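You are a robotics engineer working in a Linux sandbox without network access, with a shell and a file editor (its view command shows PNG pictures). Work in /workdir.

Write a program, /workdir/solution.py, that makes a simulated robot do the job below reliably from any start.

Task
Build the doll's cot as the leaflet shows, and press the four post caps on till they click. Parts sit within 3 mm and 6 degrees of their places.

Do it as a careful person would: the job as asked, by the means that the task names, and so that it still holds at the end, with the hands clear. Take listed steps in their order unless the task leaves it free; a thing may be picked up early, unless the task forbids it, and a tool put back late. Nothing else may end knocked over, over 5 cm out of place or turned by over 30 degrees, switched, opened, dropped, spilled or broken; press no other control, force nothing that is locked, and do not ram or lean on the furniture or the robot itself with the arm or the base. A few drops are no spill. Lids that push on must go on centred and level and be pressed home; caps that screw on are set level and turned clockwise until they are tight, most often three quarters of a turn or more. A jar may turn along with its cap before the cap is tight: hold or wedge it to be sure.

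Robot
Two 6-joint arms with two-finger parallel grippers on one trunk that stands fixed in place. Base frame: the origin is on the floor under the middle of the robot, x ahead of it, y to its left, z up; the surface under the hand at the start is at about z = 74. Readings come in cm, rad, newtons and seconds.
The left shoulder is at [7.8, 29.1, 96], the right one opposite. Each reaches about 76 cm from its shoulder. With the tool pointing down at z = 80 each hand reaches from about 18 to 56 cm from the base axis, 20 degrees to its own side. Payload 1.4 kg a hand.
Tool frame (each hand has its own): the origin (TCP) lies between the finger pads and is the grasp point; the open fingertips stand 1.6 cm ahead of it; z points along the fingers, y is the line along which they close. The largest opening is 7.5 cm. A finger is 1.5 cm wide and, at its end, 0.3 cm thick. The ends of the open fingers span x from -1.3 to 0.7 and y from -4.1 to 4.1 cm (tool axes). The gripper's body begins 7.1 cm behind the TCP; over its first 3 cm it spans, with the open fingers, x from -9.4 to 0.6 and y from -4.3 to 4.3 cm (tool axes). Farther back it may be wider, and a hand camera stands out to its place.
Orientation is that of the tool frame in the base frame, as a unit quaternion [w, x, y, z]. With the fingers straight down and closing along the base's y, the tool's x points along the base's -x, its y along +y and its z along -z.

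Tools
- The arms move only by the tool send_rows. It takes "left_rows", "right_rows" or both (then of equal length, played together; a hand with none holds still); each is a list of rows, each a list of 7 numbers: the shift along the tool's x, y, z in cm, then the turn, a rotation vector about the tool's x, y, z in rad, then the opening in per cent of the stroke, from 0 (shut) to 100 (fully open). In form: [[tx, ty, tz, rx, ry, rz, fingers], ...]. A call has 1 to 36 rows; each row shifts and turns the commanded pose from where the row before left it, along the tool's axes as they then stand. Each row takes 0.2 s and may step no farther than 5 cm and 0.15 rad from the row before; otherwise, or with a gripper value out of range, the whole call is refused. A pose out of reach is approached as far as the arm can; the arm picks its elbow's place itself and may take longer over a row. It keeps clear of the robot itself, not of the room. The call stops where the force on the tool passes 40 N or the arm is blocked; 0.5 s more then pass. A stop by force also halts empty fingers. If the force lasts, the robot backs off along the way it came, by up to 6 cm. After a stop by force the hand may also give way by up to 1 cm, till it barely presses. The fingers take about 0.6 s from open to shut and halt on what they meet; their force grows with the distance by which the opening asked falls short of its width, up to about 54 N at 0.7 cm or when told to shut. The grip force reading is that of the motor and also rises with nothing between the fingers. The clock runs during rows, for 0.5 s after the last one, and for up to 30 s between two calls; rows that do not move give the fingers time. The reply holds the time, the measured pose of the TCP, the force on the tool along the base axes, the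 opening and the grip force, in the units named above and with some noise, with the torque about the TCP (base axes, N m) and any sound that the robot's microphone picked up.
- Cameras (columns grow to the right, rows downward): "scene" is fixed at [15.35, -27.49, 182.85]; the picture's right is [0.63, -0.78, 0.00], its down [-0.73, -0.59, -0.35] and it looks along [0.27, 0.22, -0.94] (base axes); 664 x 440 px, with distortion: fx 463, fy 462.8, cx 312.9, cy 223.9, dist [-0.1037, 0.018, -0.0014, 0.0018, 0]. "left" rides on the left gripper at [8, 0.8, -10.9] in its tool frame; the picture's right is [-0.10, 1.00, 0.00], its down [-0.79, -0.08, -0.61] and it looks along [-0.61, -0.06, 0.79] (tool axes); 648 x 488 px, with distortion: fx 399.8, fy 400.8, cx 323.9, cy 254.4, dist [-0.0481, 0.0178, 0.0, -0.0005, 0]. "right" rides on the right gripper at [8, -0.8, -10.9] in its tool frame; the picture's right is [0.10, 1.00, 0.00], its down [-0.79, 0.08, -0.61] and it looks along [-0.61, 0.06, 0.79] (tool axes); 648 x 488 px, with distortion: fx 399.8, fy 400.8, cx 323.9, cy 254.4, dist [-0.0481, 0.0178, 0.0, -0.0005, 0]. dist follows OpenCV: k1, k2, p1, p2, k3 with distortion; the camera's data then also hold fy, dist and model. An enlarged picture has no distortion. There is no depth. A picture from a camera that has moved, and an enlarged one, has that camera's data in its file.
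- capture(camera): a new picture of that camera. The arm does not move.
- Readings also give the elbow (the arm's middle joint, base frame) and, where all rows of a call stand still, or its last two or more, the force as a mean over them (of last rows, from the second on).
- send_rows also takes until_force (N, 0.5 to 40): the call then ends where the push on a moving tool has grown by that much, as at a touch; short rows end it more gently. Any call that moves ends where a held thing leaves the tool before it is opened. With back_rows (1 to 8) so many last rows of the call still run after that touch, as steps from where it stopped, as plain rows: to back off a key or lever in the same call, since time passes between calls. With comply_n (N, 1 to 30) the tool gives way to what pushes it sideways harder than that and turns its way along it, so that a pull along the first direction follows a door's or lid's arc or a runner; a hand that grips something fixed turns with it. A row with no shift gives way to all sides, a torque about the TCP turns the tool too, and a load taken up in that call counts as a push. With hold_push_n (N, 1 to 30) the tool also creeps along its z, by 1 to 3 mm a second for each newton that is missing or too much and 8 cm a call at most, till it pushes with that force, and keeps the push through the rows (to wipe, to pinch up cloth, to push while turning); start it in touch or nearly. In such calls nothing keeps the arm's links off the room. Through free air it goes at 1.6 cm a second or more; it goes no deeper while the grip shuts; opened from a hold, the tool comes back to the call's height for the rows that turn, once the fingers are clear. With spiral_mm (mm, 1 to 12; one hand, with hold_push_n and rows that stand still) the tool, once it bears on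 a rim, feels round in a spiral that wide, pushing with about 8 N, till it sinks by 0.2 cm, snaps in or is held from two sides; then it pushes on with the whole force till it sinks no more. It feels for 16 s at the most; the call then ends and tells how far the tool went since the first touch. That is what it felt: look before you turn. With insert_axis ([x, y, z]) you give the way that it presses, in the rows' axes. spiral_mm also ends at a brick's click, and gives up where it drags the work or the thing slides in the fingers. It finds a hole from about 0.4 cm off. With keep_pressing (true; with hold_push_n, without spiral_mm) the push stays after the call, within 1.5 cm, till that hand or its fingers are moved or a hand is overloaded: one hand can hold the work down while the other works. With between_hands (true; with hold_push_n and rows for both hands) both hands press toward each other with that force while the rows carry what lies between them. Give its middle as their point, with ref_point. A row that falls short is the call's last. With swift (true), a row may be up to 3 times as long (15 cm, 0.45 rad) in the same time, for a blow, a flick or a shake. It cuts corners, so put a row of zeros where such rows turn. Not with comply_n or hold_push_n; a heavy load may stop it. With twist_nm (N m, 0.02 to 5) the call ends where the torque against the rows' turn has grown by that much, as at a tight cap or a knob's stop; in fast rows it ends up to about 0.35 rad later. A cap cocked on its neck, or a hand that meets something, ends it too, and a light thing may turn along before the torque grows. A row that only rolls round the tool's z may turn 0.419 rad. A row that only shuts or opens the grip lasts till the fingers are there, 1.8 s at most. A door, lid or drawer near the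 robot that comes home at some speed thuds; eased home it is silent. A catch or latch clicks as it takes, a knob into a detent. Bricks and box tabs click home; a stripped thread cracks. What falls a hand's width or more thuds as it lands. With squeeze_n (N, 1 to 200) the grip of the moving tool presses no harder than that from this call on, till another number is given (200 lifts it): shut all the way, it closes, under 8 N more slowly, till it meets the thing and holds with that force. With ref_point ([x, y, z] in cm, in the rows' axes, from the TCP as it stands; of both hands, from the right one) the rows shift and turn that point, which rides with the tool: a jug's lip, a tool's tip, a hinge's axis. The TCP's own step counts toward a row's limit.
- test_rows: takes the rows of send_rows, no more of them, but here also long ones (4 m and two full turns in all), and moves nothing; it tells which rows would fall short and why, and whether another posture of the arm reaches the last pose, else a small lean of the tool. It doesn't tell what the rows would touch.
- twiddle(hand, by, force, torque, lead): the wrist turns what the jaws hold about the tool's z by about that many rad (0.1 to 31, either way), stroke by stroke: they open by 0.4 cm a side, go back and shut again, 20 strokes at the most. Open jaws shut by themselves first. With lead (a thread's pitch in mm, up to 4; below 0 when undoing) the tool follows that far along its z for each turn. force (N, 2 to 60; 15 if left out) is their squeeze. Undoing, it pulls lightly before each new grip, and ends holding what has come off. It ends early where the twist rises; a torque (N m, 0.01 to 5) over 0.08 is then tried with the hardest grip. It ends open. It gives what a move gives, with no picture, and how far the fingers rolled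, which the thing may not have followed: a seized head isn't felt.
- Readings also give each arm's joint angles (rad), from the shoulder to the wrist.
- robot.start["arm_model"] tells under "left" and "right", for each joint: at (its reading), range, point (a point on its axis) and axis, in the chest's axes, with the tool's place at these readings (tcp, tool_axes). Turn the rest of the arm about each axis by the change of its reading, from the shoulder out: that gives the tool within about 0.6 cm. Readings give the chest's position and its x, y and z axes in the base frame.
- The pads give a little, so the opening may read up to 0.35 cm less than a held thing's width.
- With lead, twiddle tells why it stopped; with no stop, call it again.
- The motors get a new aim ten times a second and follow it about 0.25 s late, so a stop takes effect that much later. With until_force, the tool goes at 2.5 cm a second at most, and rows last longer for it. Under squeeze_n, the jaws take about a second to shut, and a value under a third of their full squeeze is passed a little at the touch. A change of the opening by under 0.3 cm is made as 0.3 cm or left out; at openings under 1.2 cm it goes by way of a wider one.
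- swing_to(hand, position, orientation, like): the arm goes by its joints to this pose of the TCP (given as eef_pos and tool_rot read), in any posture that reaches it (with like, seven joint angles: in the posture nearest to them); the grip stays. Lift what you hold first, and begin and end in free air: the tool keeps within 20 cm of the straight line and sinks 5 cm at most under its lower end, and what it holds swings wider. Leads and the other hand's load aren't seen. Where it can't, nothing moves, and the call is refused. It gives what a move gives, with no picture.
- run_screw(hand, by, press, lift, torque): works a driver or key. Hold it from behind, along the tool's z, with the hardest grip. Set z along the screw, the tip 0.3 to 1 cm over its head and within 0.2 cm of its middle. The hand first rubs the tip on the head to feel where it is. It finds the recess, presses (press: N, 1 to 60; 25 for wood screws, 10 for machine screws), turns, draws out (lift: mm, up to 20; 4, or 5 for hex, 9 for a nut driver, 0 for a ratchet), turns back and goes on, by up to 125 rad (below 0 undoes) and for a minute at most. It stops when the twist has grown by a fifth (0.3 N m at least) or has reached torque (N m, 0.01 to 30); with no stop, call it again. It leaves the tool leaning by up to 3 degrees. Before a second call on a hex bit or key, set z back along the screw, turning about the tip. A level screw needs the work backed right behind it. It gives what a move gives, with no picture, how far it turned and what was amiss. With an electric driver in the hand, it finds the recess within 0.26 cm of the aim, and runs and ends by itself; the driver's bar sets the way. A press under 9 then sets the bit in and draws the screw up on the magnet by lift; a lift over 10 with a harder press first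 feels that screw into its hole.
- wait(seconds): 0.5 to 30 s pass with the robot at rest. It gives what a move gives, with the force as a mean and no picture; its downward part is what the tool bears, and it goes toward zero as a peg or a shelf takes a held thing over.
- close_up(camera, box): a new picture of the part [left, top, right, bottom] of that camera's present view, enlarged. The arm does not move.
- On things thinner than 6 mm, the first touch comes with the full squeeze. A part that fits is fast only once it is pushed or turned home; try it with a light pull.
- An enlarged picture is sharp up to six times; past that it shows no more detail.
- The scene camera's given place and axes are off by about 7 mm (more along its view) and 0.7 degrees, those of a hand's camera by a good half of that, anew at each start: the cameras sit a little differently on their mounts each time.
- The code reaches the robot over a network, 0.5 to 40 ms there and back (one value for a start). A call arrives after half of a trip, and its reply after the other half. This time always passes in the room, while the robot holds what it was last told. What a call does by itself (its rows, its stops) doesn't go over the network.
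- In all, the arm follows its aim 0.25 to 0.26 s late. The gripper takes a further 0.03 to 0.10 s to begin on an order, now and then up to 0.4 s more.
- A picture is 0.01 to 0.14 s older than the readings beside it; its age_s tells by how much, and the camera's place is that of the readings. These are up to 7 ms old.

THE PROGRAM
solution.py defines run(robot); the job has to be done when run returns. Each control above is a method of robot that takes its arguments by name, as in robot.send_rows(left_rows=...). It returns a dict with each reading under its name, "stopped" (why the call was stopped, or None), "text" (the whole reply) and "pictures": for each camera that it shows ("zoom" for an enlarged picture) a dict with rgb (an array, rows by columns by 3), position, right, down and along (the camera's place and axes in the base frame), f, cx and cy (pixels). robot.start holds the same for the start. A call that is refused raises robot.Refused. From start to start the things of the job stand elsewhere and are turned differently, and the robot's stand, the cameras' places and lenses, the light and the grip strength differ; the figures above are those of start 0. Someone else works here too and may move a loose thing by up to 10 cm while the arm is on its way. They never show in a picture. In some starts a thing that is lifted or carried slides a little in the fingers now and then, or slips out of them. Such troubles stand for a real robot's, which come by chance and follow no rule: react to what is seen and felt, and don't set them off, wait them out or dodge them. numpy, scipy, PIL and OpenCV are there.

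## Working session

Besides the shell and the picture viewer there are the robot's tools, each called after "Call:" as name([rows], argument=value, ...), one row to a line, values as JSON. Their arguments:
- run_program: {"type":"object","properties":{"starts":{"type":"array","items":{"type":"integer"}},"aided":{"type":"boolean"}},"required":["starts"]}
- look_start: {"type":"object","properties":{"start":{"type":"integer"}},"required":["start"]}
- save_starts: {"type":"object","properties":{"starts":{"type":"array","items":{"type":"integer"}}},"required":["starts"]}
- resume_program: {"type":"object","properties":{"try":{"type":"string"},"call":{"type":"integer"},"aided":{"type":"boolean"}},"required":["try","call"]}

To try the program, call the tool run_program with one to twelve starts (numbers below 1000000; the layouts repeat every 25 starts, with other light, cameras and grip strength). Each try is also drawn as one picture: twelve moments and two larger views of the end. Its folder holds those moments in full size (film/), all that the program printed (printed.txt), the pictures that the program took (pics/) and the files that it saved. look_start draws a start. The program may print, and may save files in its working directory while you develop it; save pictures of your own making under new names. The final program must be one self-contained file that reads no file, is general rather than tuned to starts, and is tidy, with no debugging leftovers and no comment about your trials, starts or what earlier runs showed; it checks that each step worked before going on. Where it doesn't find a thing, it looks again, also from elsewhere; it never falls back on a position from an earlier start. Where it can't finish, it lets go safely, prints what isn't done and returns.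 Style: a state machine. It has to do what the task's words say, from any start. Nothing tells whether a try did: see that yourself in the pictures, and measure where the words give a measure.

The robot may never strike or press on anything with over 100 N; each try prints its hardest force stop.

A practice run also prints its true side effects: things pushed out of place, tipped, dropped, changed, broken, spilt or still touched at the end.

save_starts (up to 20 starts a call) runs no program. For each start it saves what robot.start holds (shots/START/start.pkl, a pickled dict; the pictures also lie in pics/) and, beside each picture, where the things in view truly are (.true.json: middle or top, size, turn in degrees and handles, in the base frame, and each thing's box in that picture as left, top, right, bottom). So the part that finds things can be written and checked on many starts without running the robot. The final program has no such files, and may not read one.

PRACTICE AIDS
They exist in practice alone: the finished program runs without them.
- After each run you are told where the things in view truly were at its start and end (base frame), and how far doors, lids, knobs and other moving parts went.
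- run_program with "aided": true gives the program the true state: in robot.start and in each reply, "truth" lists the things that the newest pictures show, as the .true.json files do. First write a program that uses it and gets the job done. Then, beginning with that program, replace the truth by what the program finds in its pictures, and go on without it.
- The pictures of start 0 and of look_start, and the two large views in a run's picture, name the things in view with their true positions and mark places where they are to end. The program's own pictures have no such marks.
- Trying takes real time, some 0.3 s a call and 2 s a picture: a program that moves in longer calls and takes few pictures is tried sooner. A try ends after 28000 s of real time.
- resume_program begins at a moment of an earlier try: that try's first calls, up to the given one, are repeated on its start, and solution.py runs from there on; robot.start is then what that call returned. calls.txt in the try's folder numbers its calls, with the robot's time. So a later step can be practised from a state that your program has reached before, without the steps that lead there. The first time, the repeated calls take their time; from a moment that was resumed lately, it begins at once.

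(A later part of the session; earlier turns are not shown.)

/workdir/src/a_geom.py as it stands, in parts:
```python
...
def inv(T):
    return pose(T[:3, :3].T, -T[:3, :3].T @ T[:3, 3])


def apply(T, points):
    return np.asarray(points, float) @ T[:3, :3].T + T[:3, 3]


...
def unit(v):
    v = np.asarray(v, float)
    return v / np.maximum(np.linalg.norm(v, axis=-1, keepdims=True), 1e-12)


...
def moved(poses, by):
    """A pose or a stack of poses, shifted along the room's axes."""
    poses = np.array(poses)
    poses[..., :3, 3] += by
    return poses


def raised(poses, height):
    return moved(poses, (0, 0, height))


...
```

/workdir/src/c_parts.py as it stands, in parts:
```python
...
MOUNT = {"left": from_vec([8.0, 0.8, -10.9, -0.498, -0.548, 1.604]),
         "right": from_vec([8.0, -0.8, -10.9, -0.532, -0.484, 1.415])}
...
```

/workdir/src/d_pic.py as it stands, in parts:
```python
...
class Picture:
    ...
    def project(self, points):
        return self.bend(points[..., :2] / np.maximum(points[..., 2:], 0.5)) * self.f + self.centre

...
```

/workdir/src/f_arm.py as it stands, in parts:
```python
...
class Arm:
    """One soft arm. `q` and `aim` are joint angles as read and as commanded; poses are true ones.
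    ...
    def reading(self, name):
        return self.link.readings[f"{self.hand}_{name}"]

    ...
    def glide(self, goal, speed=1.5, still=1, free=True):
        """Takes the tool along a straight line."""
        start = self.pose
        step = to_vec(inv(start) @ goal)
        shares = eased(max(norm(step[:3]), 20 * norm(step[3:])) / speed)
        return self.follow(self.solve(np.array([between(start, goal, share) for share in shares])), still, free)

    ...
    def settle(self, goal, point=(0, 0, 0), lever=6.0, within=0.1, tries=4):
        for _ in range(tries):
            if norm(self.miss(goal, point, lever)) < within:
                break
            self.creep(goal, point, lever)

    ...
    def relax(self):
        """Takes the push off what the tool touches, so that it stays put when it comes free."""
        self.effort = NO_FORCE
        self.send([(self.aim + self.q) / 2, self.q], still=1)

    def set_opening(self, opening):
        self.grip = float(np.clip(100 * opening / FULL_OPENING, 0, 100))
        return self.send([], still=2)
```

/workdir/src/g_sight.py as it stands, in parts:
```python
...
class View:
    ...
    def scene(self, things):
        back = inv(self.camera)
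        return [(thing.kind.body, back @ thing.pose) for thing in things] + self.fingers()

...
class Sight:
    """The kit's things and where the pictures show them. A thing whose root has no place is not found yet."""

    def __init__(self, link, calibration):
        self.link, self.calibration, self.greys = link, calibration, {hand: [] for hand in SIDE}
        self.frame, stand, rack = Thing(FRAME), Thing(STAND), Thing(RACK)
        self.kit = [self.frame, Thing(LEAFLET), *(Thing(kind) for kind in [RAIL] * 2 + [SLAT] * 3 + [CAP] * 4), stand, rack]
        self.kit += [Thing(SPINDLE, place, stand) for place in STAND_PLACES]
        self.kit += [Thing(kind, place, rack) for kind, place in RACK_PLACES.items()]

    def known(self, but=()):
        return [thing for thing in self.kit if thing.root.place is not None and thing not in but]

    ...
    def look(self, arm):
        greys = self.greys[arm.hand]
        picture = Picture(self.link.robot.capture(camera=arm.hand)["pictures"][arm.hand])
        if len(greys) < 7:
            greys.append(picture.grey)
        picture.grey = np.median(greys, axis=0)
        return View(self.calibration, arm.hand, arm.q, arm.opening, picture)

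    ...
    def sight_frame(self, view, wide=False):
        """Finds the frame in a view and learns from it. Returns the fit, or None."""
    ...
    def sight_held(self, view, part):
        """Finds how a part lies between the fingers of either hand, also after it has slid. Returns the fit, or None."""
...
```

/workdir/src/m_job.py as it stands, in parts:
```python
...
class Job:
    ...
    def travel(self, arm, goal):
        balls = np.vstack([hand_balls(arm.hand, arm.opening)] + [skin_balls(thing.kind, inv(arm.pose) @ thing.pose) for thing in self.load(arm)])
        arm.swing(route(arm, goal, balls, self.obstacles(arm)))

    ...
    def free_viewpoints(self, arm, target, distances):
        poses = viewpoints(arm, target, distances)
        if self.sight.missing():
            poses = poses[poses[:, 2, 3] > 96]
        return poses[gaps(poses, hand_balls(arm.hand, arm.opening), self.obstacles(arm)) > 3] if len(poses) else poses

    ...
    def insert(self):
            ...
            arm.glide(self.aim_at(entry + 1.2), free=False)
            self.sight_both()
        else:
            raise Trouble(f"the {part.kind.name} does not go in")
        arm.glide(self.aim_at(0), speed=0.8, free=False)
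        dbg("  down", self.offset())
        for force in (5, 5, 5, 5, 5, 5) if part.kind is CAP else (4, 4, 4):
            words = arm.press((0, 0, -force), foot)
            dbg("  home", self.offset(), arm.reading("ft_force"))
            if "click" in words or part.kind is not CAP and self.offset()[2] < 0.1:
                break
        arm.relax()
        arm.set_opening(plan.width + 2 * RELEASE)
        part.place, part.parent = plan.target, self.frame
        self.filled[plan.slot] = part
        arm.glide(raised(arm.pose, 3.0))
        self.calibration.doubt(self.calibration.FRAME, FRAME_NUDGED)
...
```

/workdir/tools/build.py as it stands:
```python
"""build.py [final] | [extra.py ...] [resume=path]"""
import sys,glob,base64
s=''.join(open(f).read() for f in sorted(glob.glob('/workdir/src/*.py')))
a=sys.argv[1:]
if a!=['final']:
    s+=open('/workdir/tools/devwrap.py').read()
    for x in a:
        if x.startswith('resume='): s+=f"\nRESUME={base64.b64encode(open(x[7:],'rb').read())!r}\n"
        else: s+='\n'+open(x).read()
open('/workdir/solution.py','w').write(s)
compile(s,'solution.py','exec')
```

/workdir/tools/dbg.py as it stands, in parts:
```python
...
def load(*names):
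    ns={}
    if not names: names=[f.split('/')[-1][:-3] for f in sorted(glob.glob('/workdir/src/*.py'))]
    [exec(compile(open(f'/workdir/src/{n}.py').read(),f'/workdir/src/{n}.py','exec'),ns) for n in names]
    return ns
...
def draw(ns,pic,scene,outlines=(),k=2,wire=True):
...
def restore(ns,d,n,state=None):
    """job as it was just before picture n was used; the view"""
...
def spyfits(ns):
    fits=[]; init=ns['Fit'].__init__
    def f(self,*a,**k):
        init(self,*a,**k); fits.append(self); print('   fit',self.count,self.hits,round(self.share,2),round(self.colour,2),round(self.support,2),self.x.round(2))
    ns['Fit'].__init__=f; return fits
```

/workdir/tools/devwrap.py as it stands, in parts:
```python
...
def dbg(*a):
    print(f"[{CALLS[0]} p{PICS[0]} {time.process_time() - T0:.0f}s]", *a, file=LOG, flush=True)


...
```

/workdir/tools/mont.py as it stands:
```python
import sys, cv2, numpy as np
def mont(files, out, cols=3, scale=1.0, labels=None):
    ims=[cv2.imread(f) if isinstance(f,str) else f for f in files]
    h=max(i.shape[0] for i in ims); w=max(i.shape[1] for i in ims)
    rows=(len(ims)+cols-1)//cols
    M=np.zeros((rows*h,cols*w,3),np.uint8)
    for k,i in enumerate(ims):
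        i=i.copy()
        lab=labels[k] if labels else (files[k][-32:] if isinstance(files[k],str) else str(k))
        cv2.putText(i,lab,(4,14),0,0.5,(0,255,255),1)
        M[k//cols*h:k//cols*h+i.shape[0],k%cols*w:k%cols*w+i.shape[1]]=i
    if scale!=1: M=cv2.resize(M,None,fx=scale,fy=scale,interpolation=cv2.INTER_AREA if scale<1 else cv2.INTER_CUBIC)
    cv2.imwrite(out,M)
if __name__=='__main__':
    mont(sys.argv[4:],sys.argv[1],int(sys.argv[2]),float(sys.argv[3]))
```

View /workdir/runs/018_start22/film.png

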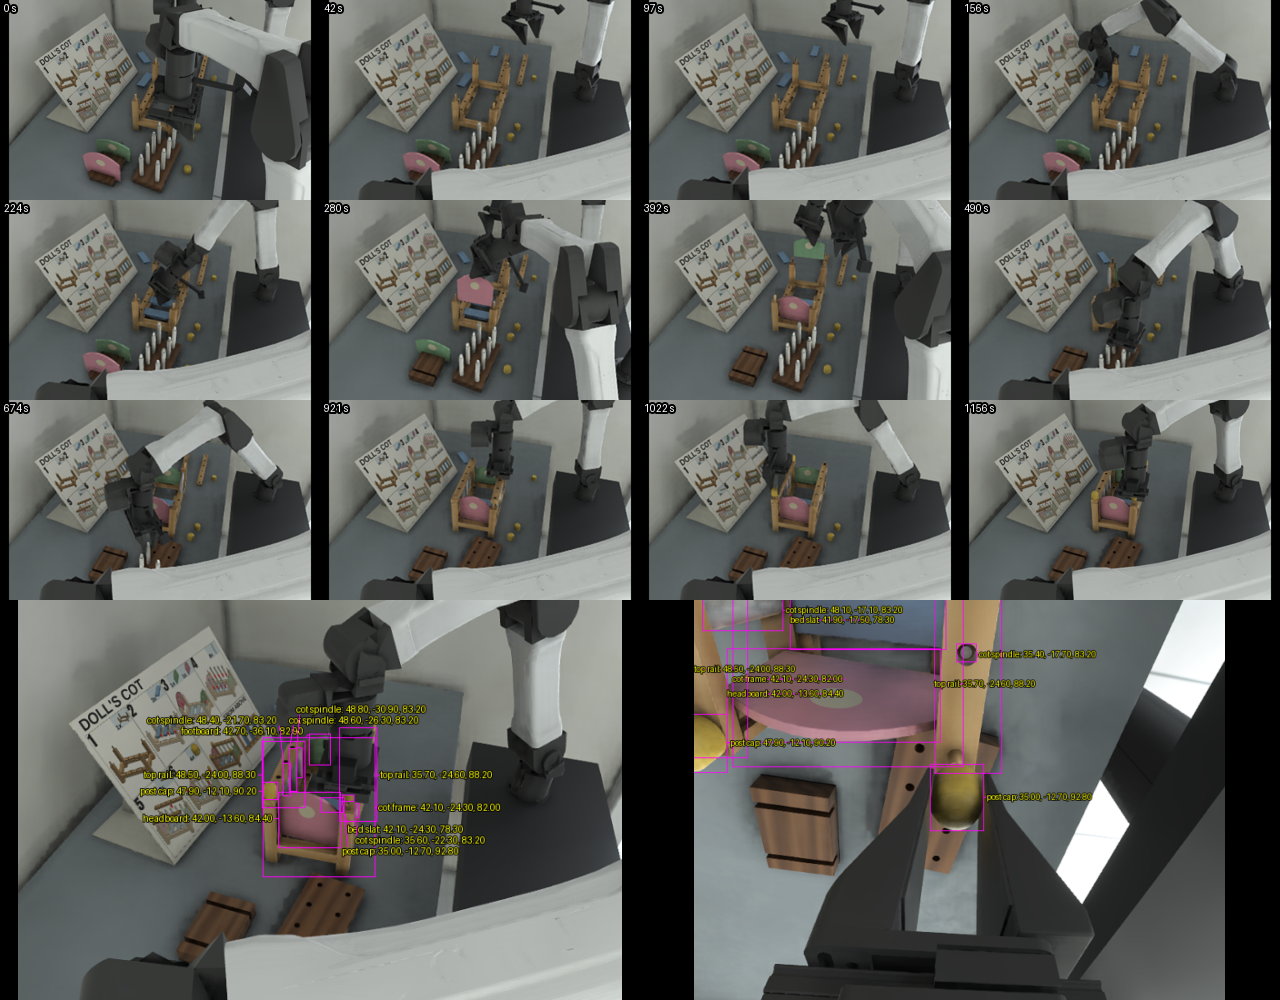

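```bash
cd /workdir && sed -n '/^\[675 /,/^\[711 p133 .*take/p' runs/018_start22/log.txt | cut -c1-150; grep -h "home" runs/018_start22/log.txt | tail -12 | cut -c1-100; grep TEXT runs/018_start5/log.txt | cut -c1-500; grep -A14 "^\[170 " runs/018_start5/log.txt | tail -3|cut -c1-150; ls runs/018_start22; tail -3 runs/018_start22/calls.txt; cat runs/018_start22/printed.txt | tail -3
```

```text
[675 p129 70s] frame in 129 right 504 0.75 0.66 0.40 x=1.2 [ 40.968 -24.238   1.617]
[675 p129 70s] placed 193 0.91 [-0.003  0.003  0.034 -0.002 -0.003  0.   ] (array([-0.04, -0.01,  0.  ]), 0)
[675 p129 70s] == choose
[675 p129 70s] == take right post cap [26. -0.] to [-11.9  -6.4  14.9] pitch 0.00 at [0.  0.  1.9] cost 2.1
[678 p130 70s]   loose post cap 130 n=68 0.99 0.84 0.95 x=0.5
[678 p130 70s] change [0.114 0.449 0.036 0.    0.    0.001]
[678 p130 70s] == grip
[682 p130 70s] grasp miss [ 0.075  0.057  0.033  0.007  0.013 -0.001]
[684 p130 70s] opening 2.15 2.3
[685 p130 70s] == carry
[687 p130 70s] == insert
[688 p131 71s] frame in 131 right 252 0.96 0.86 0.66 x=1.7 [ 40.992 -24.288   1.617]
[688 p131 71s]   held in 131 n=49 0.84 0.80 0.59 x=0.7 [-0.077  0.003 -0.03  -0.001 -0.001  0.   ] ERR (array([-4.56,  0.3 ,  9.66]), 0)
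[695 p132 71s] frame in 132 right 220 0.96 0.88 0.60 x=1.4 [ 41.004 -24.31    1.617]
[695 p132 71s]   held in 132 n=49 0.86 0.82 0.63 x=0.2 [-0.087  0.003 -0.025 -0.001 -0.001  0.   ] ERR (array([-4.92,  0.04,  8.46]), 0)
[695 p132 71s] miss [-0.004  0.015  0.014  0.062  0.002 -0.04 ] seen [-0.    -0.022  0.043  0.061  0.005 -0.043]
[696 p132 71s]   creep [ 0.115 -0.029  0.126]
[697 p132 71s]   creep [ 0.116 -0.041  0.049]
[698 p132 71s]   creep [ 0.067 -0.04  -0.135]
[699 p132 71s]   glide [-0.051 -0.035 -0.554]
[700 p132 71s]   press [ 0.076  0.003 -1.35 ]
[701 p132 71s]   down [ 0.028 -0.028 -0.025]
[702 p132 71s]   home [ 0.044 -0.012 -0.202] [1.3, -0.6, 3.9]
[703 p132 71s]   home [ 0.09   0.034 -0.358] [-0.3, -0.7, 6.6]
[704 p132 71s]   home [ 0.112  0.017 -0.566] [0.0, -0.5, 12.6]
[705 p132 71s]   home [ 0.032  0.055 -0.691] [2.4, -1.2, 17.9]
[706 p132 71s]   home [ 0.231  0.001 -0.966] [1.9, -1.3, 22.0]
[707 p132 71s]   home [ 0.241  0.001 -1.122] [1.7, -0.4, 26.4]
[711 p133 71s] frame in 133 right 234 0.97 0.90 0.59 x=0.7 [ 40.998 -24.272   1.617]
[711 p133 71s] placed 52 1.0 [ 0.029  0.009 -0.11  -0.003  0.009 -0.   ] (array([-4.95,  0.05,  6.9 ]), 0)
[711 p133 71s] == choose
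[711 p133 71s] == take right post cap [ 23. -51.] to [11.9 -6.4 14.9] pitch 0.00 at [0.  0.  1.9] cost 2.6
[764 p141 74s]   home [-0.119 -0.028 -0.095] [1.5, -0.4, 6.0]
[765 p141 74s]   home [-0.169 -0.094 -0.263] [-1.0, -0.9, 10.5]
[766 p141 74s]   home [-0.22  -0.141 -0.394] [0.6, -0.5, 15.6]
[767 p141 74s]   home [-0.22  -0.219 -0.612] [-0.6, -1.1, 20.4]
[768 p141 74s]   home [-0.308 -0.356 -0.893] [1.6, -0.3, 24.7]
[769 p141 74s]   home [-0.372 -0.424 -1.428] [2.4, -0.7, 28.6]
[805 p146 75s]   home [ 0.122  0.024 -0.062] [-2.0, 1.9, 4.2]
[806 p146 75s]   home [ 0.148  0.03  -0.144] [-1.5, 0.4, 8.9]
[807 p146 75s]   home [ 0.15   0.093 -0.301] [-0.8, -0.1, 12.6]
[808 p146 75s]   home [ 0.156  0.092 -0.404] [-0.8, 0.5, 17.7]
[809 p146 75s]   home [ 0.218  0.061 -0.505] [-0.7, 0.8, 23.3]
[810 p146 75s]   home [ 0.397 -0.001 -0.899] [0.7, -0.9, 25.5]
[173 p39 30s] TEXT ["right hand out of reach, approached as far as the arm can: row 6 (row 6: the arm would meet the robot's body; short by 1.5 cm and 0.0 rad)"]
  File "solution.py", line 933, in swing
    return self.follow(path, still=1)
           ~~~~~~~~~~~^^^^^^^^^^^^^^^
calls.txt
film
film.png
log.txt
pics
printed.txt
solution.py
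state_0000_survey.pk
state_0028_calibrate.pk
state_0048_choose.pk
state_0048_take.pk
state_0051_grip.pk
state_0059_carry.pk
state_0060_insert.pk
state_0075_choose.pk
state_0075_take.pk
state_0079_grip.pk
state_0086_carry.pk
state_0088_insert.pk
state_0106_choose.pk
state_0106_take.pk
state_0110_grip.pk
state_0119_carry.pk
state_0121_insert.pk
state_0230_choose.pk
state_0230_take.pk
state_0234_grip.pk
state_0243_carry.pk
state_0245_insert.pk
state_0287_choose.pk
state_0287_take.pk
state_0291_grip.pk
state_0299_carry.pk
state_0300_insert.pk
state_0316_choose.pk
state_0316_take.pk
state_0320_grip.pk
state_0328_carry.pk
state_0329_insert.pk
state_0358_choose.pk
state_0358_take.pk
state_0361_grip.pk
state_0367_carry.pk
state_0368_insert.pk
state_0384_choose.pk
state_0384_take.pk
state_0387_grip.pk
state_0395_carry.pk
state_0397_insert.pk
state_0424_choose.pk
state_0424_take.pk
state_0427_grip.pk
state_0433_carry.pk
state_0434_insert.pk
state_0463_choose.pk
state_0463_take.pk
state_0466_grip.pk
state_0474_carry.pk
state_0476_insert.pk
state_0502_choose.pk
state_0502_take.pk
state_0506_grip.pk
state_0512_carry.pk
state_0514_insert.pk
state_0556_choose.pk
state_0556_take.pk
state_0559_grip.pk
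state_0567_carry.pk
state_0568_insert.pk
state_0608_choose.pk
state_0608_take.pk
state_0611_grip.pk
state_0617_carry.pk
state_0618_insert.pk
state_0641_choose.pk
state_0641_take.pk
state_0644_grip.pk
state_0650_carry.pk
state_0652_insert.pk
state_0675_choose.pk
state_0675_take.pk
state_0678_grip.pk
state_0685_carry.pk
state_0687_insert.pk
state_0711_choose.pk
state_0711_take.pk
state_0714_grip.pk
state_0722_carry.pk
state_0724_insert.pk
state_0773_choose.pk
state_0773_take.pk
state_0777_grip.pk
state_0785_carry.pk
state_0787_insert.pk
state_0814_choose.pk
state_0814_take.pk
state_0818_grip.pk
state_0826_carry.pk
state_0827_insert.pk
state_end.pk
views.pk
826 1152.1 s send_rows
827 1156.1 s send_rows
828 1156.1 s capture
<run_path>.Trouble: the frame is out of sight

filled 17 [828] [149] 78
```

```bash
cd /workdir && cat > exp/cap.py <<'E'
_press = Arm.press
def press(self, force, point, rows=3):
    w = _press(self, force, point, rows)
    r = self.link.readings
    dbg("REPLY", [k for k in r if not k.startswith(("left", "right"))], repr([l for l in r["text"].split("\n") if not l.startswith(("left", "right_j", "right_el", "chest"))]))
    return w
Arm.press = press
STOP = lambda job, state: state.__name__ == "choose"
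def zoom(job, arm, point, half=40):
    v = job.sight.look(arm)
    u, w = v.picture.project(apply(inv(v.camera), point))
    r = job.link.robot.close_up(camera=arm.hand, box=[int(u - 1.33 * half), int(w - half), int(u + 1.33 * half), int(w + half)])
    z = r["pictures"]["zoom"]
    dbg("zoom", [int(u - 1.33 * half), int(w - half), int(u + 1.33 * half), int(w + half)], {k: v for k, v in z.items() if k != "rgb"}, z["rgb"].shape, list(r), [t for t in r.get("truth") or [] if "cap" in t["name"] or "rail" in t["name"]])
def END(job):
    arm, part = job.plan.arm, job.plan.thing
    top = apply(part.pose, (0, 0, 2.4))
    other = job.other(arm)
    poses = job.free_viewpoints(other, top, (25, 30, 36, 44, 52))
    lines = unit((poses @ MOUNT[other.hand])[:, :3, 3] - top)
    job.travel(other, poses[lines[:, 2].argmin()])
    zoom(job, other, top - [0, 0, 2])
    arm.set_opening(0)
    T = arm.pose
    arm.glide(moved(T, top + [0, 0, 0.6] - apply(T, (0, 0, 1.6))))
    arm.settle(moved(T, top + [0, 0, 0.3] - apply(T, (0, 0, 1.6))))
    for f in (5, 5, 5, 5, 5, 5, 4):
        arm.press((0, 0, -f), (0, 0, 1.6))
        dbg("top", apply(arm.pose, (0, 0, 1.6)) - top, arm.reading("ft_force"))
    zoom(job, other, top - [0, 0, 2])
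    arm.relax()
    arm.glide(raised(arm.pose, 3))
    zoom(job, other, top - [0, 0, 2])
    zoom(job, arm, top - [0, 0, 2], 70)
E
python3 tools/build.py exp/cap.py resume=runs/018_start22/state_0687_insert.pk
```

```text
(no output)
```

Call:
resume_program(try="018_start22", call=687, aided=true)

```text
start 22: the program crashed; ended at 991 s after 24 calls; force stops 0; side effects: none; picture: runs/019_start22/film.png
truly, at the start (base frame, cm): cot frame middle [41.5, -24.5, 82.0], turned -90.0 degrees; bed slat middle [53.9, -41.3, 74.5], turned -7.0 degrees; bed slat middle [60.5, -59.3, 74.5], turned -140.0 degrees; headboard middle [50.8, 9.9, 80.2], turned -92.0 degrees; footboard middle [50.6, 2.3, 78.7], turned -92.0 degrees; cot spindle middle [34.7, 7.5, 80.6], turned 173.0 degrees; cot spindle middle [34.2, 3.0, 80.6], turned 173.0 degrees; cot spindle middle [33.6, -1.4, 80.6], turned 173.0 degrees; cot spindle middle [33.1, -5.9, 80.6], turned 173.0 degrees; cot spindle middle [39.6, 6.9, 80.6], turned 173.0 degrees; cot spindle middle [39.1, 2.4, 80.6], turned 173.0 degrees; cot spindle middle [38.6, -2.0, 80.6], turned 173.0 degrees; cot spindle middle [38.0, -6.5, 80.6], turned 173.0 degrees; top rail middle [30.3, -57.3, 74.7], turned -89.0 degrees; top rail middle [39.1, -54.9, 74.7], turned 93.0 degrees; post cap middle [27.0, -18.6, 75.2], turned -71.0 degrees
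truly, at the end (base frame, cm): cot frame middle [42.1, -24.3, 82.0], turned -87.0 degrees; bed slat middle [41.9, -17.5, 78.3], turned 93.0 degrees; bed slat middle [60.5, -59.3, 74.5], turned -140.0 degrees; bed slat middle [42.1, -24.3, 78.3], turned -87.0 degrees; headboard middle [42.0, -13.6, 84.4], turned -91.0 degrees; footboard middle [42.7, -36.1, 82.9], turned -87.0 degrees; cot spindle middle [35.6, -22.4, 83.2], turned 47.0 degrees; cot spindle middle [36.1, -31.5, 83.2], turned 93.0 degrees; cot spindle middle [48.6, -26.3, 83.2], turned 137.0 degrees; cot spindle middle [48.8, -30.9, 83.2], turned 93.0 degrees; cot spindle middle [35.4, -17.8, 83.2], turned 138.0 degrees; cot spindle middle [35.8, -26.9, 83.2], turned -110.0 degrees; cot spindle middle [48.1, -17.1, 83.2], turned 93.0 degrees; cot spindle middle [48.4, -21.7, 83.2], turned 138.0 degrees; top rail middle [35.7, -24.6, 88.2], turned 93.0 degrees; top rail middle [48.5, -23.9, 88.3], turned 93.0 degrees
Traceback (most recent call last):
  File "solution.py", line 1831, in run
    END(job)
    ~~~^^^^^
  File "solution.py", line 1858, in END
    job.travel(other, poses[lines[:, 2].argmin()])
                            ~~~~~~~~~~~~~~~~~~^^
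ValueError: attempt to get argmin of an empty sequence
```

```bash
cd /workdir; grep -E "REPLY|home|placed" runs/019_start22/log.txt | cut -c1-700 | tail -8
```

```text
[704 p2 1s]   home [ 0.058  0.058 -0.641] [-1.1, -1.7, 15.6]
[705 p2 1s] REPLY ['stopped', 'text', 't', 'chest position', 'chest axes', 'truth', 'pictures'] ['t: 983.4', 'right_eef_pos: [48.95, -36.31, 90.16]', 'right_tool_rot: [0.02, 0.677, 0.735, 0.014]', 'right_ft_force: [-0.6, -0.2, 19.2]', 'right_mean force: [-1.6, -0.27, 19.07]', 'right_moment: [-0.07, 0.08, 0.02]', 'right_opening: 2.16', 'right_finger_force: 59.1', "right joints allow a turn about the tool's z of: [0.698, -3.491]"]
[705 p2 1s]   home [ 0.072  0.05  -0.793] [-0.6, -0.2, 19.2]
[706 p2 1s] REPLY ['stopped', 'text', 't', 'chest position', 'chest axes', 'truth', 'pictures'] ['t: 984.9', 'right_eef_pos: [48.83, -36.3, 89.89]', 'right_tool_rot: [0.016, 0.677, 0.735, 0.015]', 'right_ft_force: [1.3, -1.3, 25.0]', 'right_mean force: [1.62, -1.23, 24.55]', 'right_moment: [-0.15, 0.19, 0.03]', 'right_opening: 2.15', 'right_finger_force: 59.6', "right joints allow a turn about the tool's z of: [0.698, -3.491]"]
[706 p2 1s]   home [ 0.193  0.018 -1.052] [1.3, -1.3, 25.0]
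[707 p2 1s] REPLY ['stopped', 'text', 't', 'chest position', 'chest axes', 'truth', 'pictures'] ['t: 986.5', 'right_eef_pos: [48.74, -36.29, 89.39]', 'right_tool_rot: [0.01, 0.677, 0.735, 0.012]', 'right_ft_force: [2.6, -0.1, 28.3]', 'right_mean force: [2.15, -1.06, 28.23]', 'right_moment: [-0.2, 0.2, 0.06]', 'right_opening: 2.15', 'right_finger_force: 59.6', "right joints allow a turn about the tool's z of: [0.698, -3.316]"]
[707 p2 1s]   home [ 0.299 -0.003 -1.53 ] [2.6, -0.1, 28.3]
[711 p3 1s] placed 68 0.97 [ 0.024  0.     0.009 -0.004  0.003 -0.   ] (array([-4.96, -0.05,  6.9 ]), 0)
```

```bash
cd /workdir && sed -i 's/(25, 30, 36, 44, 52))/(30, 44, 52, 60, 70, 80))/' exp/cap.py && python3 tools/build.py exp/cap.py resume=runs/018_start22/state_0687_insert.pk
```

```text
(no output)
```

Call:
resume_program(try="018_start22", call=687, aided=true)

```text
start 22: the program crashed; ended at 998 s after 34 calls; force stops 0; side effects: none; picture: runs/020_start22/film.png
truly, at the start (base frame, cm): cot frame middle [41.5, -24.5, 82.0], turned -90.0 degrees; bed slat middle [53.9, -41.3, 74.5], turned -7.0 degrees; bed slat middle [60.5, -59.3, 74.5], turned -140.0 degrees; headboard middle [50.8, 9.9, 80.2], turned -92.0 degrees; footboard middle [50.6, 2.3, 78.7], turned -92.0 degrees; cot spindle middle [34.7, 7.5, 80.6], turned 173.0 degrees; cot spindle middle [34.2, 3.0, 80.6], turned 173.0 degrees; cot spindle middle [33.6, -1.4, 80.6], turned 173.0 degrees; cot spindle middle [33.1, -5.9, 80.6], turned 173.0 degrees; cot spindle middle [39.6, 6.9, 80.6], turned 173.0 degrees; cot spindle middle [39.1, 2.4, 80.6], turned 173.0 degrees; cot spindle middle [38.6, -2.0, 80.6], turned 173.0 degrees; cot spindle middle [38.0, -6.5, 80.6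], turned 173.0 degrees; top rail middle [30.3, -57.3, 74.7], turned -89.0 degrees; top rail middle [39.1, -54.9, 74.7], turned 93.0 degrees; post cap middle [27.0, -18.6, 75.2], turned -71.0 degrees
truly, at the end (base frame, cm): cot frame middle [42.1, -24.3, 82.0], turned -87.0 degrees; bed slat middle [60.5, -59.3, 74.5], turned -140.0 degrees; bed slat middle [42.1, -24.3, 78.3], turned -87.0 degrees; headboard middle [42.0, -13.6, 84.4], turned -91.0 degrees; footboard middle [42.7, -36.1, 82.9], turned -87.0 degrees; cot spindle middle [35.6, -22.3, 83.2], turned 47.0 degrees; cot spindle middle [36.1, -31.5, 83.2], turned 93.0 degrees; cot spindle middle [48.6, -26.3, 83.2], turned 137.0 degrees; cot spindle middle [48.8, -30.9, 83.2], turned 93.0 degrees; cot spindle middle [35.8, -26.9, 83.2], turned -110.0 degrees; cot spindle middle [48.4, -21.7, 83.2], turned 138.0 degrees; top rail middle [35.7, -24.6, 88.2], turned 93.0 degrees; top rail middle [48.5, -23.9, 88.3], turned 93.0 degrees; post cap middle [27.0, -18.6, 75.2], turned -71.0 degrees; post cap middle [49.1, -35.9, 90.1], turned -125.0 degrees; post cap middle [28.4, -13.4, 75.2], turned -63.0 degrees
Traceback (most recent call last):
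  File "solution.py", line 1831, in run
    END(job)
    ~~~^^^^^
  File "solution.py", line 1858, in END
    job.travel(other, poses[lines[:, 2].argmin()])
                            ~~~~~~~~~~~~~~~~~~^^
ValueError: attempt to get argmin of an empty sequence
```

```bash
cd /workdir; grep -E "TEXT|STOP|top|zoom|placed" runs/020_start22/log.txt | cut -c1-900 | tail -18; ls runs/020_start22/pics/*.png | tail -9
```

```text
[710 p4 1s] REPLY ['stopped', 'text', 't', 'chest position', 'chest axes', 'truth', 'pictures'] ['t: 983.7', 'right_eef_pos: [48.91, -36.27, 90.72]', 'right_tool_rot: [0.026, 0.676, 0.737, 0.014]', 'right_ft_force: [-2.1, 0.6, 3.2]', 'right_mean force: [-2.22, 0.54, 3.55]', 'right_moment: [-0.04, -0.01, 0.01]', 'right_opening: 2.16', 'right_finger_force: 58.7', "right joints allow a turn about the tool's z of: [0.698, -3.491]"]
[712 p4 1s] REPLY ['stopped', 'text', 't', 'chest position', 'chest axes', 'truth', 'pictures'] ['t: 986.4', 'right_eef_pos: [49.01, -36.12, 90.76]', 'right_tool_rot: [0.032, 0.676, 0.736, 0.019]', 'right_ft_force: [4.5, -2.5, 7.0]', 'right_mean force: [3.7, -2.41, 5.99]', 'right_moment: [0.03, 0.12, -0.02]', 'right_opening: 2.16', 'right_finger_force: 59.0', "right joints allow a turn about the tool's z of: [0.698, -3.491]"]
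[713 p4 1s] REPLY ['stopped', 'text', 't', 'chest position', 'chest axes', 'heard', 'truth', 'pictures'] ['t: 987.9', 'right_eef_pos: [48.95, -36.19, 90.53]', 'right_tool_rot: [0.031, 0.676, 0.736, 0.017]', 'right_ft_force: [1.0, -2.4, 9.6]', 'right_mean force: [1.84, -1.38, 9.45]', 'right_moment: [0.13, 0.22, 0.06]', 'right_opening: 2.16', 'right_finger_force: 59.1', "right joints allow a turn about the tool's z of: [0.698, -3.491]", 'heard: snap']
[714 p4 1s] REPLY ['stopped', 'text', 't', 'chest position', 'chest axes', 'truth', 'pictures'] ['t: 989.4', 'right_eef_pos: [48.91, -36.22, 90.37]', 'right_tool_rot: [0.029, 0.676, 0.736, 0.015]', 'right_ft_force: [0.1, -1.1, 13.3]', 'right_mean force: [-1.93, -0.7, 13.13]', 'right_moment: [0.1, 0.16, 0.01]', 'right_opening: 2.16', 'right_finger_force: 59.0', "right joints allow a turn about the tool's z of: [0.698, -3.491]"]
[715 p4 1s] REPLY ['stopped', 'text', 't', 'chest position', 'chest axes', 'truth', 'pictures'] ['t: 990.9', 'right_eef_pos: [48.89, -36.24, 90.24]', 'right_tool_rot: [0.028, 0.677, 0.735, 0.015]', 'right_ft_force: [0.7, -0.7, 19.2]', 'right_mean force: [0.66, -1.54, 18.83]', 'right_moment: [-0.07, 0.29, 0.03]', 'right_opening: 2.16', 'right_finger_force: 58.2', "right joints allow a turn about the tool's z of: [0.698, -3.491]"]
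[716 p4 1s] REPLY ['stopped', 'text', 't', 'chest position', 'chest axes', 'truth', 'pictures'] ['t: 992.4', 'right_eef_pos: [48.74, -36.21, 89.96]', 'right_tool_rot: [0.023, 0.678, 0.735, 0.014]', 'right_ft_force: [-0.1, -1.8, 23.2]', 'right_mean force: [0.08, -1.39, 23.06]', 'right_moment: [-0.04, 0.26, 0.03]', 'right_opening: 2.16', 'right_finger_force: 59.3', "right joints allow a turn about the tool's z of: [0.698, -3.491]"]
[717 p4 1s] REPLY ['stopped', 'text', 't', 'chest position', 'chest axes', 'truth', 'pictures'] ['t: 994.0', 'right_eef_pos: [48.69, -36.23, 89.47]', 'right_tool_rot: [0.019, 0.678, 0.735, 0.011]', 'right_ft_force: [2.0, -1.9, 28.4]', 'right_mean force: [1.37, -2.04, 27.23]', 'right_moment: [0.01, 0.32, 0.06]', 'right_opening: 2.16', 'right_finger_force: 59.4', "right joints allow a turn about the tool's z of: [0.698, -3.491]"]
[721 p5 1s] placed 54 0.98 [ 0.02   0.009 -0.072 -0.003  0.005 -0.   ] (array([ 0.05, -0.02,  0.  ]), 0)
runs/020_start22/pics/738_right.png
runs/020_start22/pics/745_right.png
runs/020_start22/pics/750_right.png
runs/020_start22/pics/755_right.png
runs/020_start22/pics/771_right.png
```

```bash
cd /workdir && grep -c heard runs/019_start22/log.txt
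sed -n '/^\[119 p32/,/^\[150/p' runs/018_start6/log.txt | cut -c1-170 | grep -E "frame in|held"| head -12; python3 - <<'E'
import sys; sys.path.insert(0,'/workdir/tools')
from dbg import *
ns=load(); globals().update(ns); fits=spyfits(ns)
job,v=restore(ns,'runs/018_start6',38); job.sight.sight_frame(v); job.sight.sight_held(v,job.plan.thing); f=fits[-1]
im=draw(ns,v.picture,f.scene,f.outlines,k=2,wire=False)
job,v2=restore(ns,'runs/018_start6',39)
im2=draw(ns,v2.picture,v2.scene(job.sight.known()),k=1)
job,v3=restore(ns,'runs/018_start6',23)
mont([im[:800,200:1100],np.vstack([im2,v3.picture.rgb[:,:,::-1].astype(np.uint8)])],'/tmp/m.png',2)
E
```

```text
1
[119 p32 33s] frame in 32 left 382 0.91 0.91 0.80 x=0.6 [ 41.764 -13.873   1.595]
[133 p34 34s] frame in 34 right 289 0.97 0.91 0.92 x=1.0 [ 41.766 -13.829   1.596]
[133 p34 34s]   held in 34 n=110 0.94 0.90 0.63 x=0.9 [ 0.056  0.007 -0.057 -0.001  0.001  0.   ] ERR (array([ 0.19, -0.28, -0.08]), 1)
[134 p35 34s] frame in 35 left 146 0.95 0.94 0.81 x=3.2 [ 41.772 -13.748   1.598]
[141 p36 34s] frame in 36 right 285 0.95 0.90 0.86 x=0.5 [ 41.776 -13.743   1.598]
[141 p36 35s]   held in 36 n=115 0.90 0.89 0.51 x=0.6 [ 0.134  0.038  0.016 -0.009  0.005  0.001] ERR (array([ 0.07, -0.17, -0.09]), 1)
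[142 p37 35s] frame in 37 left 169 1.00 1.00 1.00 x=1.0 [ 41.775 -13.738   1.599]
[147 p38 35s] frame in 38 right 287 0.97 0.91 0.92 x=0.4 [ 41.774 -13.741   1.599]
[147 p38 35s]   held in 38 n=113 0.89 0.88 0.54 x=0.7 [ 0.143  0.049  0.015 -0.011  0.004  0.002] ERR (array([ 0.18, -0.15, -0.07]), 0)
[148 p39 35s] frame in 39 left 144 0.96 0.96 0.85 x=1.3 [ 41.769 -13.734   1.599]
[158 p40 35s] frame in 40 right 275 0.96 0.91 0.88 x=0.6 [ 41.769 -13.73    1.599]
[158 p40 35s]   held in 40 n=123 0.80 0.79 0.51 x=0.7 [ 0.153  0.057  0.033 -0.012  0.005  0.002] ERR (array([ 0.12, -0.14, -0.05]), 0)
   fit 288 278 0.97 0.91 0.92 [ 0.09 -0.04 -0.15 -0.16  0.07  0.12]
   fit 114 103 0.9 0.89 0.55 [-0.19 -0.15  0.32  0.17 -0.11 -0.06]
```

View /tmp/m.png

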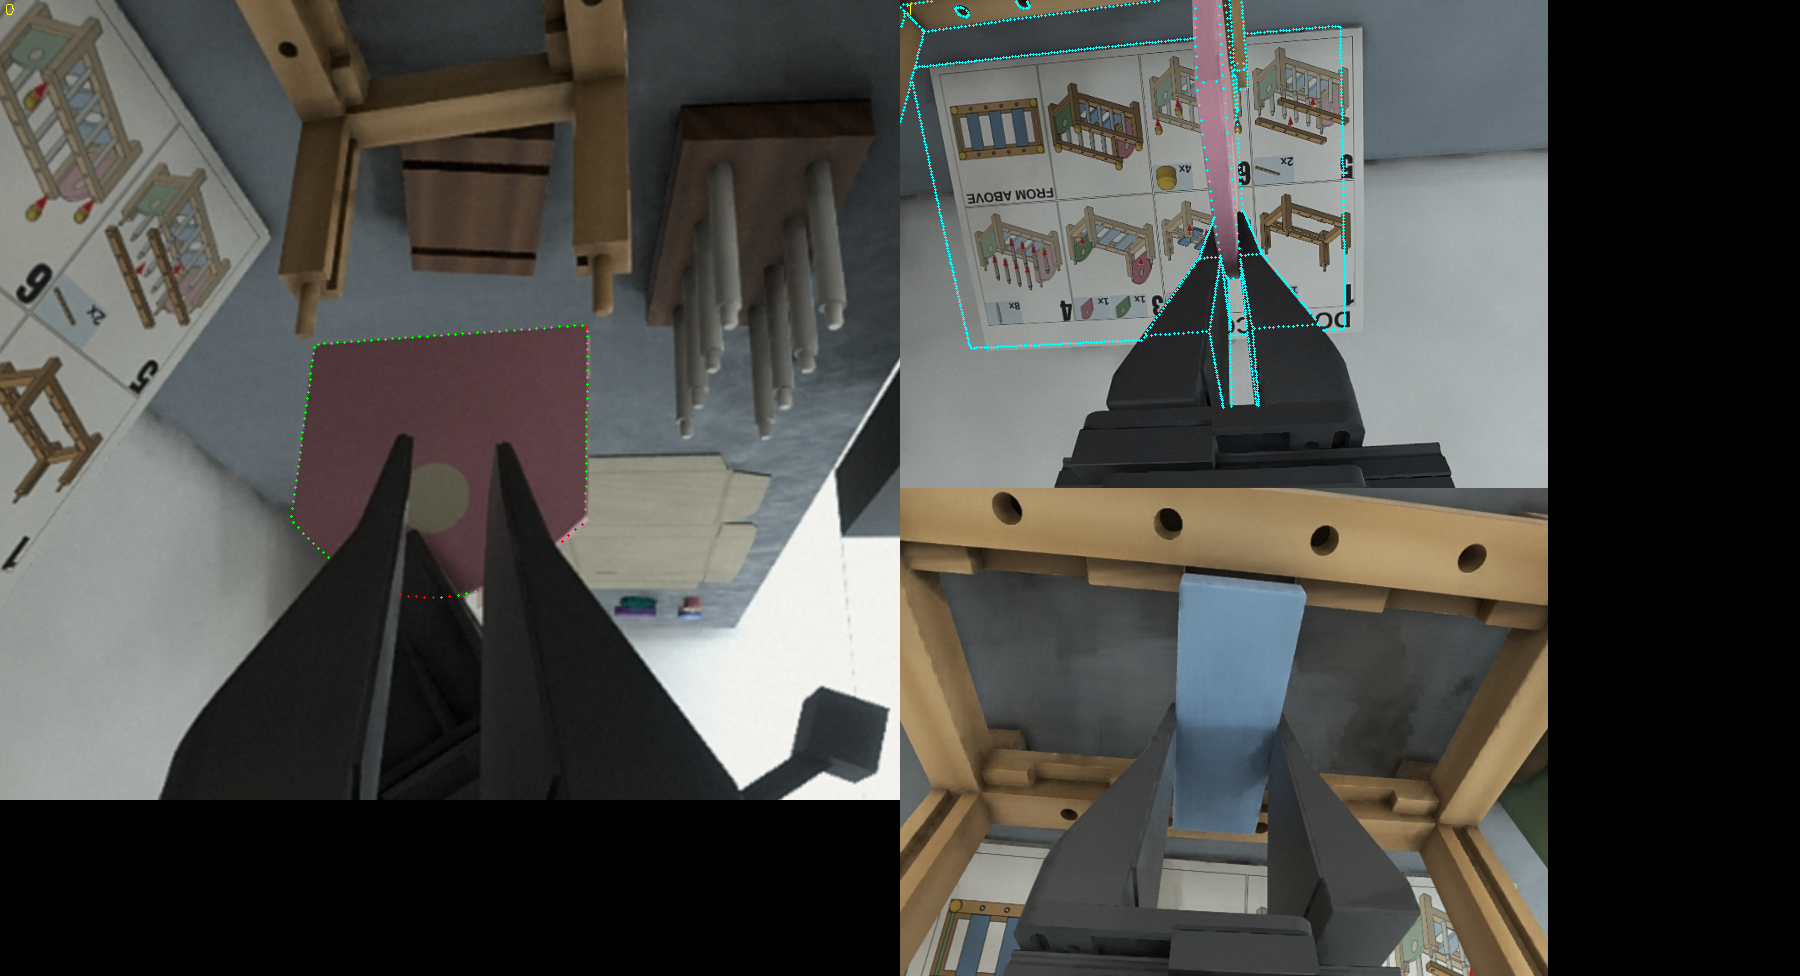

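```bash
cd /workdir && wc -l src/* tools/* exp/*
```

```text
   171 src/a_geom.py
    79 src/b_solid.py
   197 src/c_parts.py
   239 src/d_pic.py
   114 src/e_calib.py
   173 src/f_arm.py
   293 src/g_sight.py
    83 src/h_route.py
   108 src/i_plan.py
   246 src/m_job.py
    20 tools/batch.py
    20 tools/brief.py
    11 tools/build.py
    13 tools/chk.py
    64 tools/dbg.py
   133 tools/devwrap.py
    32 tools/expbase.py
    26 tools/framefit.py
    21 tools/lay.py
     7 tools/mklay.py
    15 tools/mont.py
    50 tools/paramfit.py
     1 exp/all.py
    34 exp/cap.py
     1 exp/survey.py
  2151 total
```

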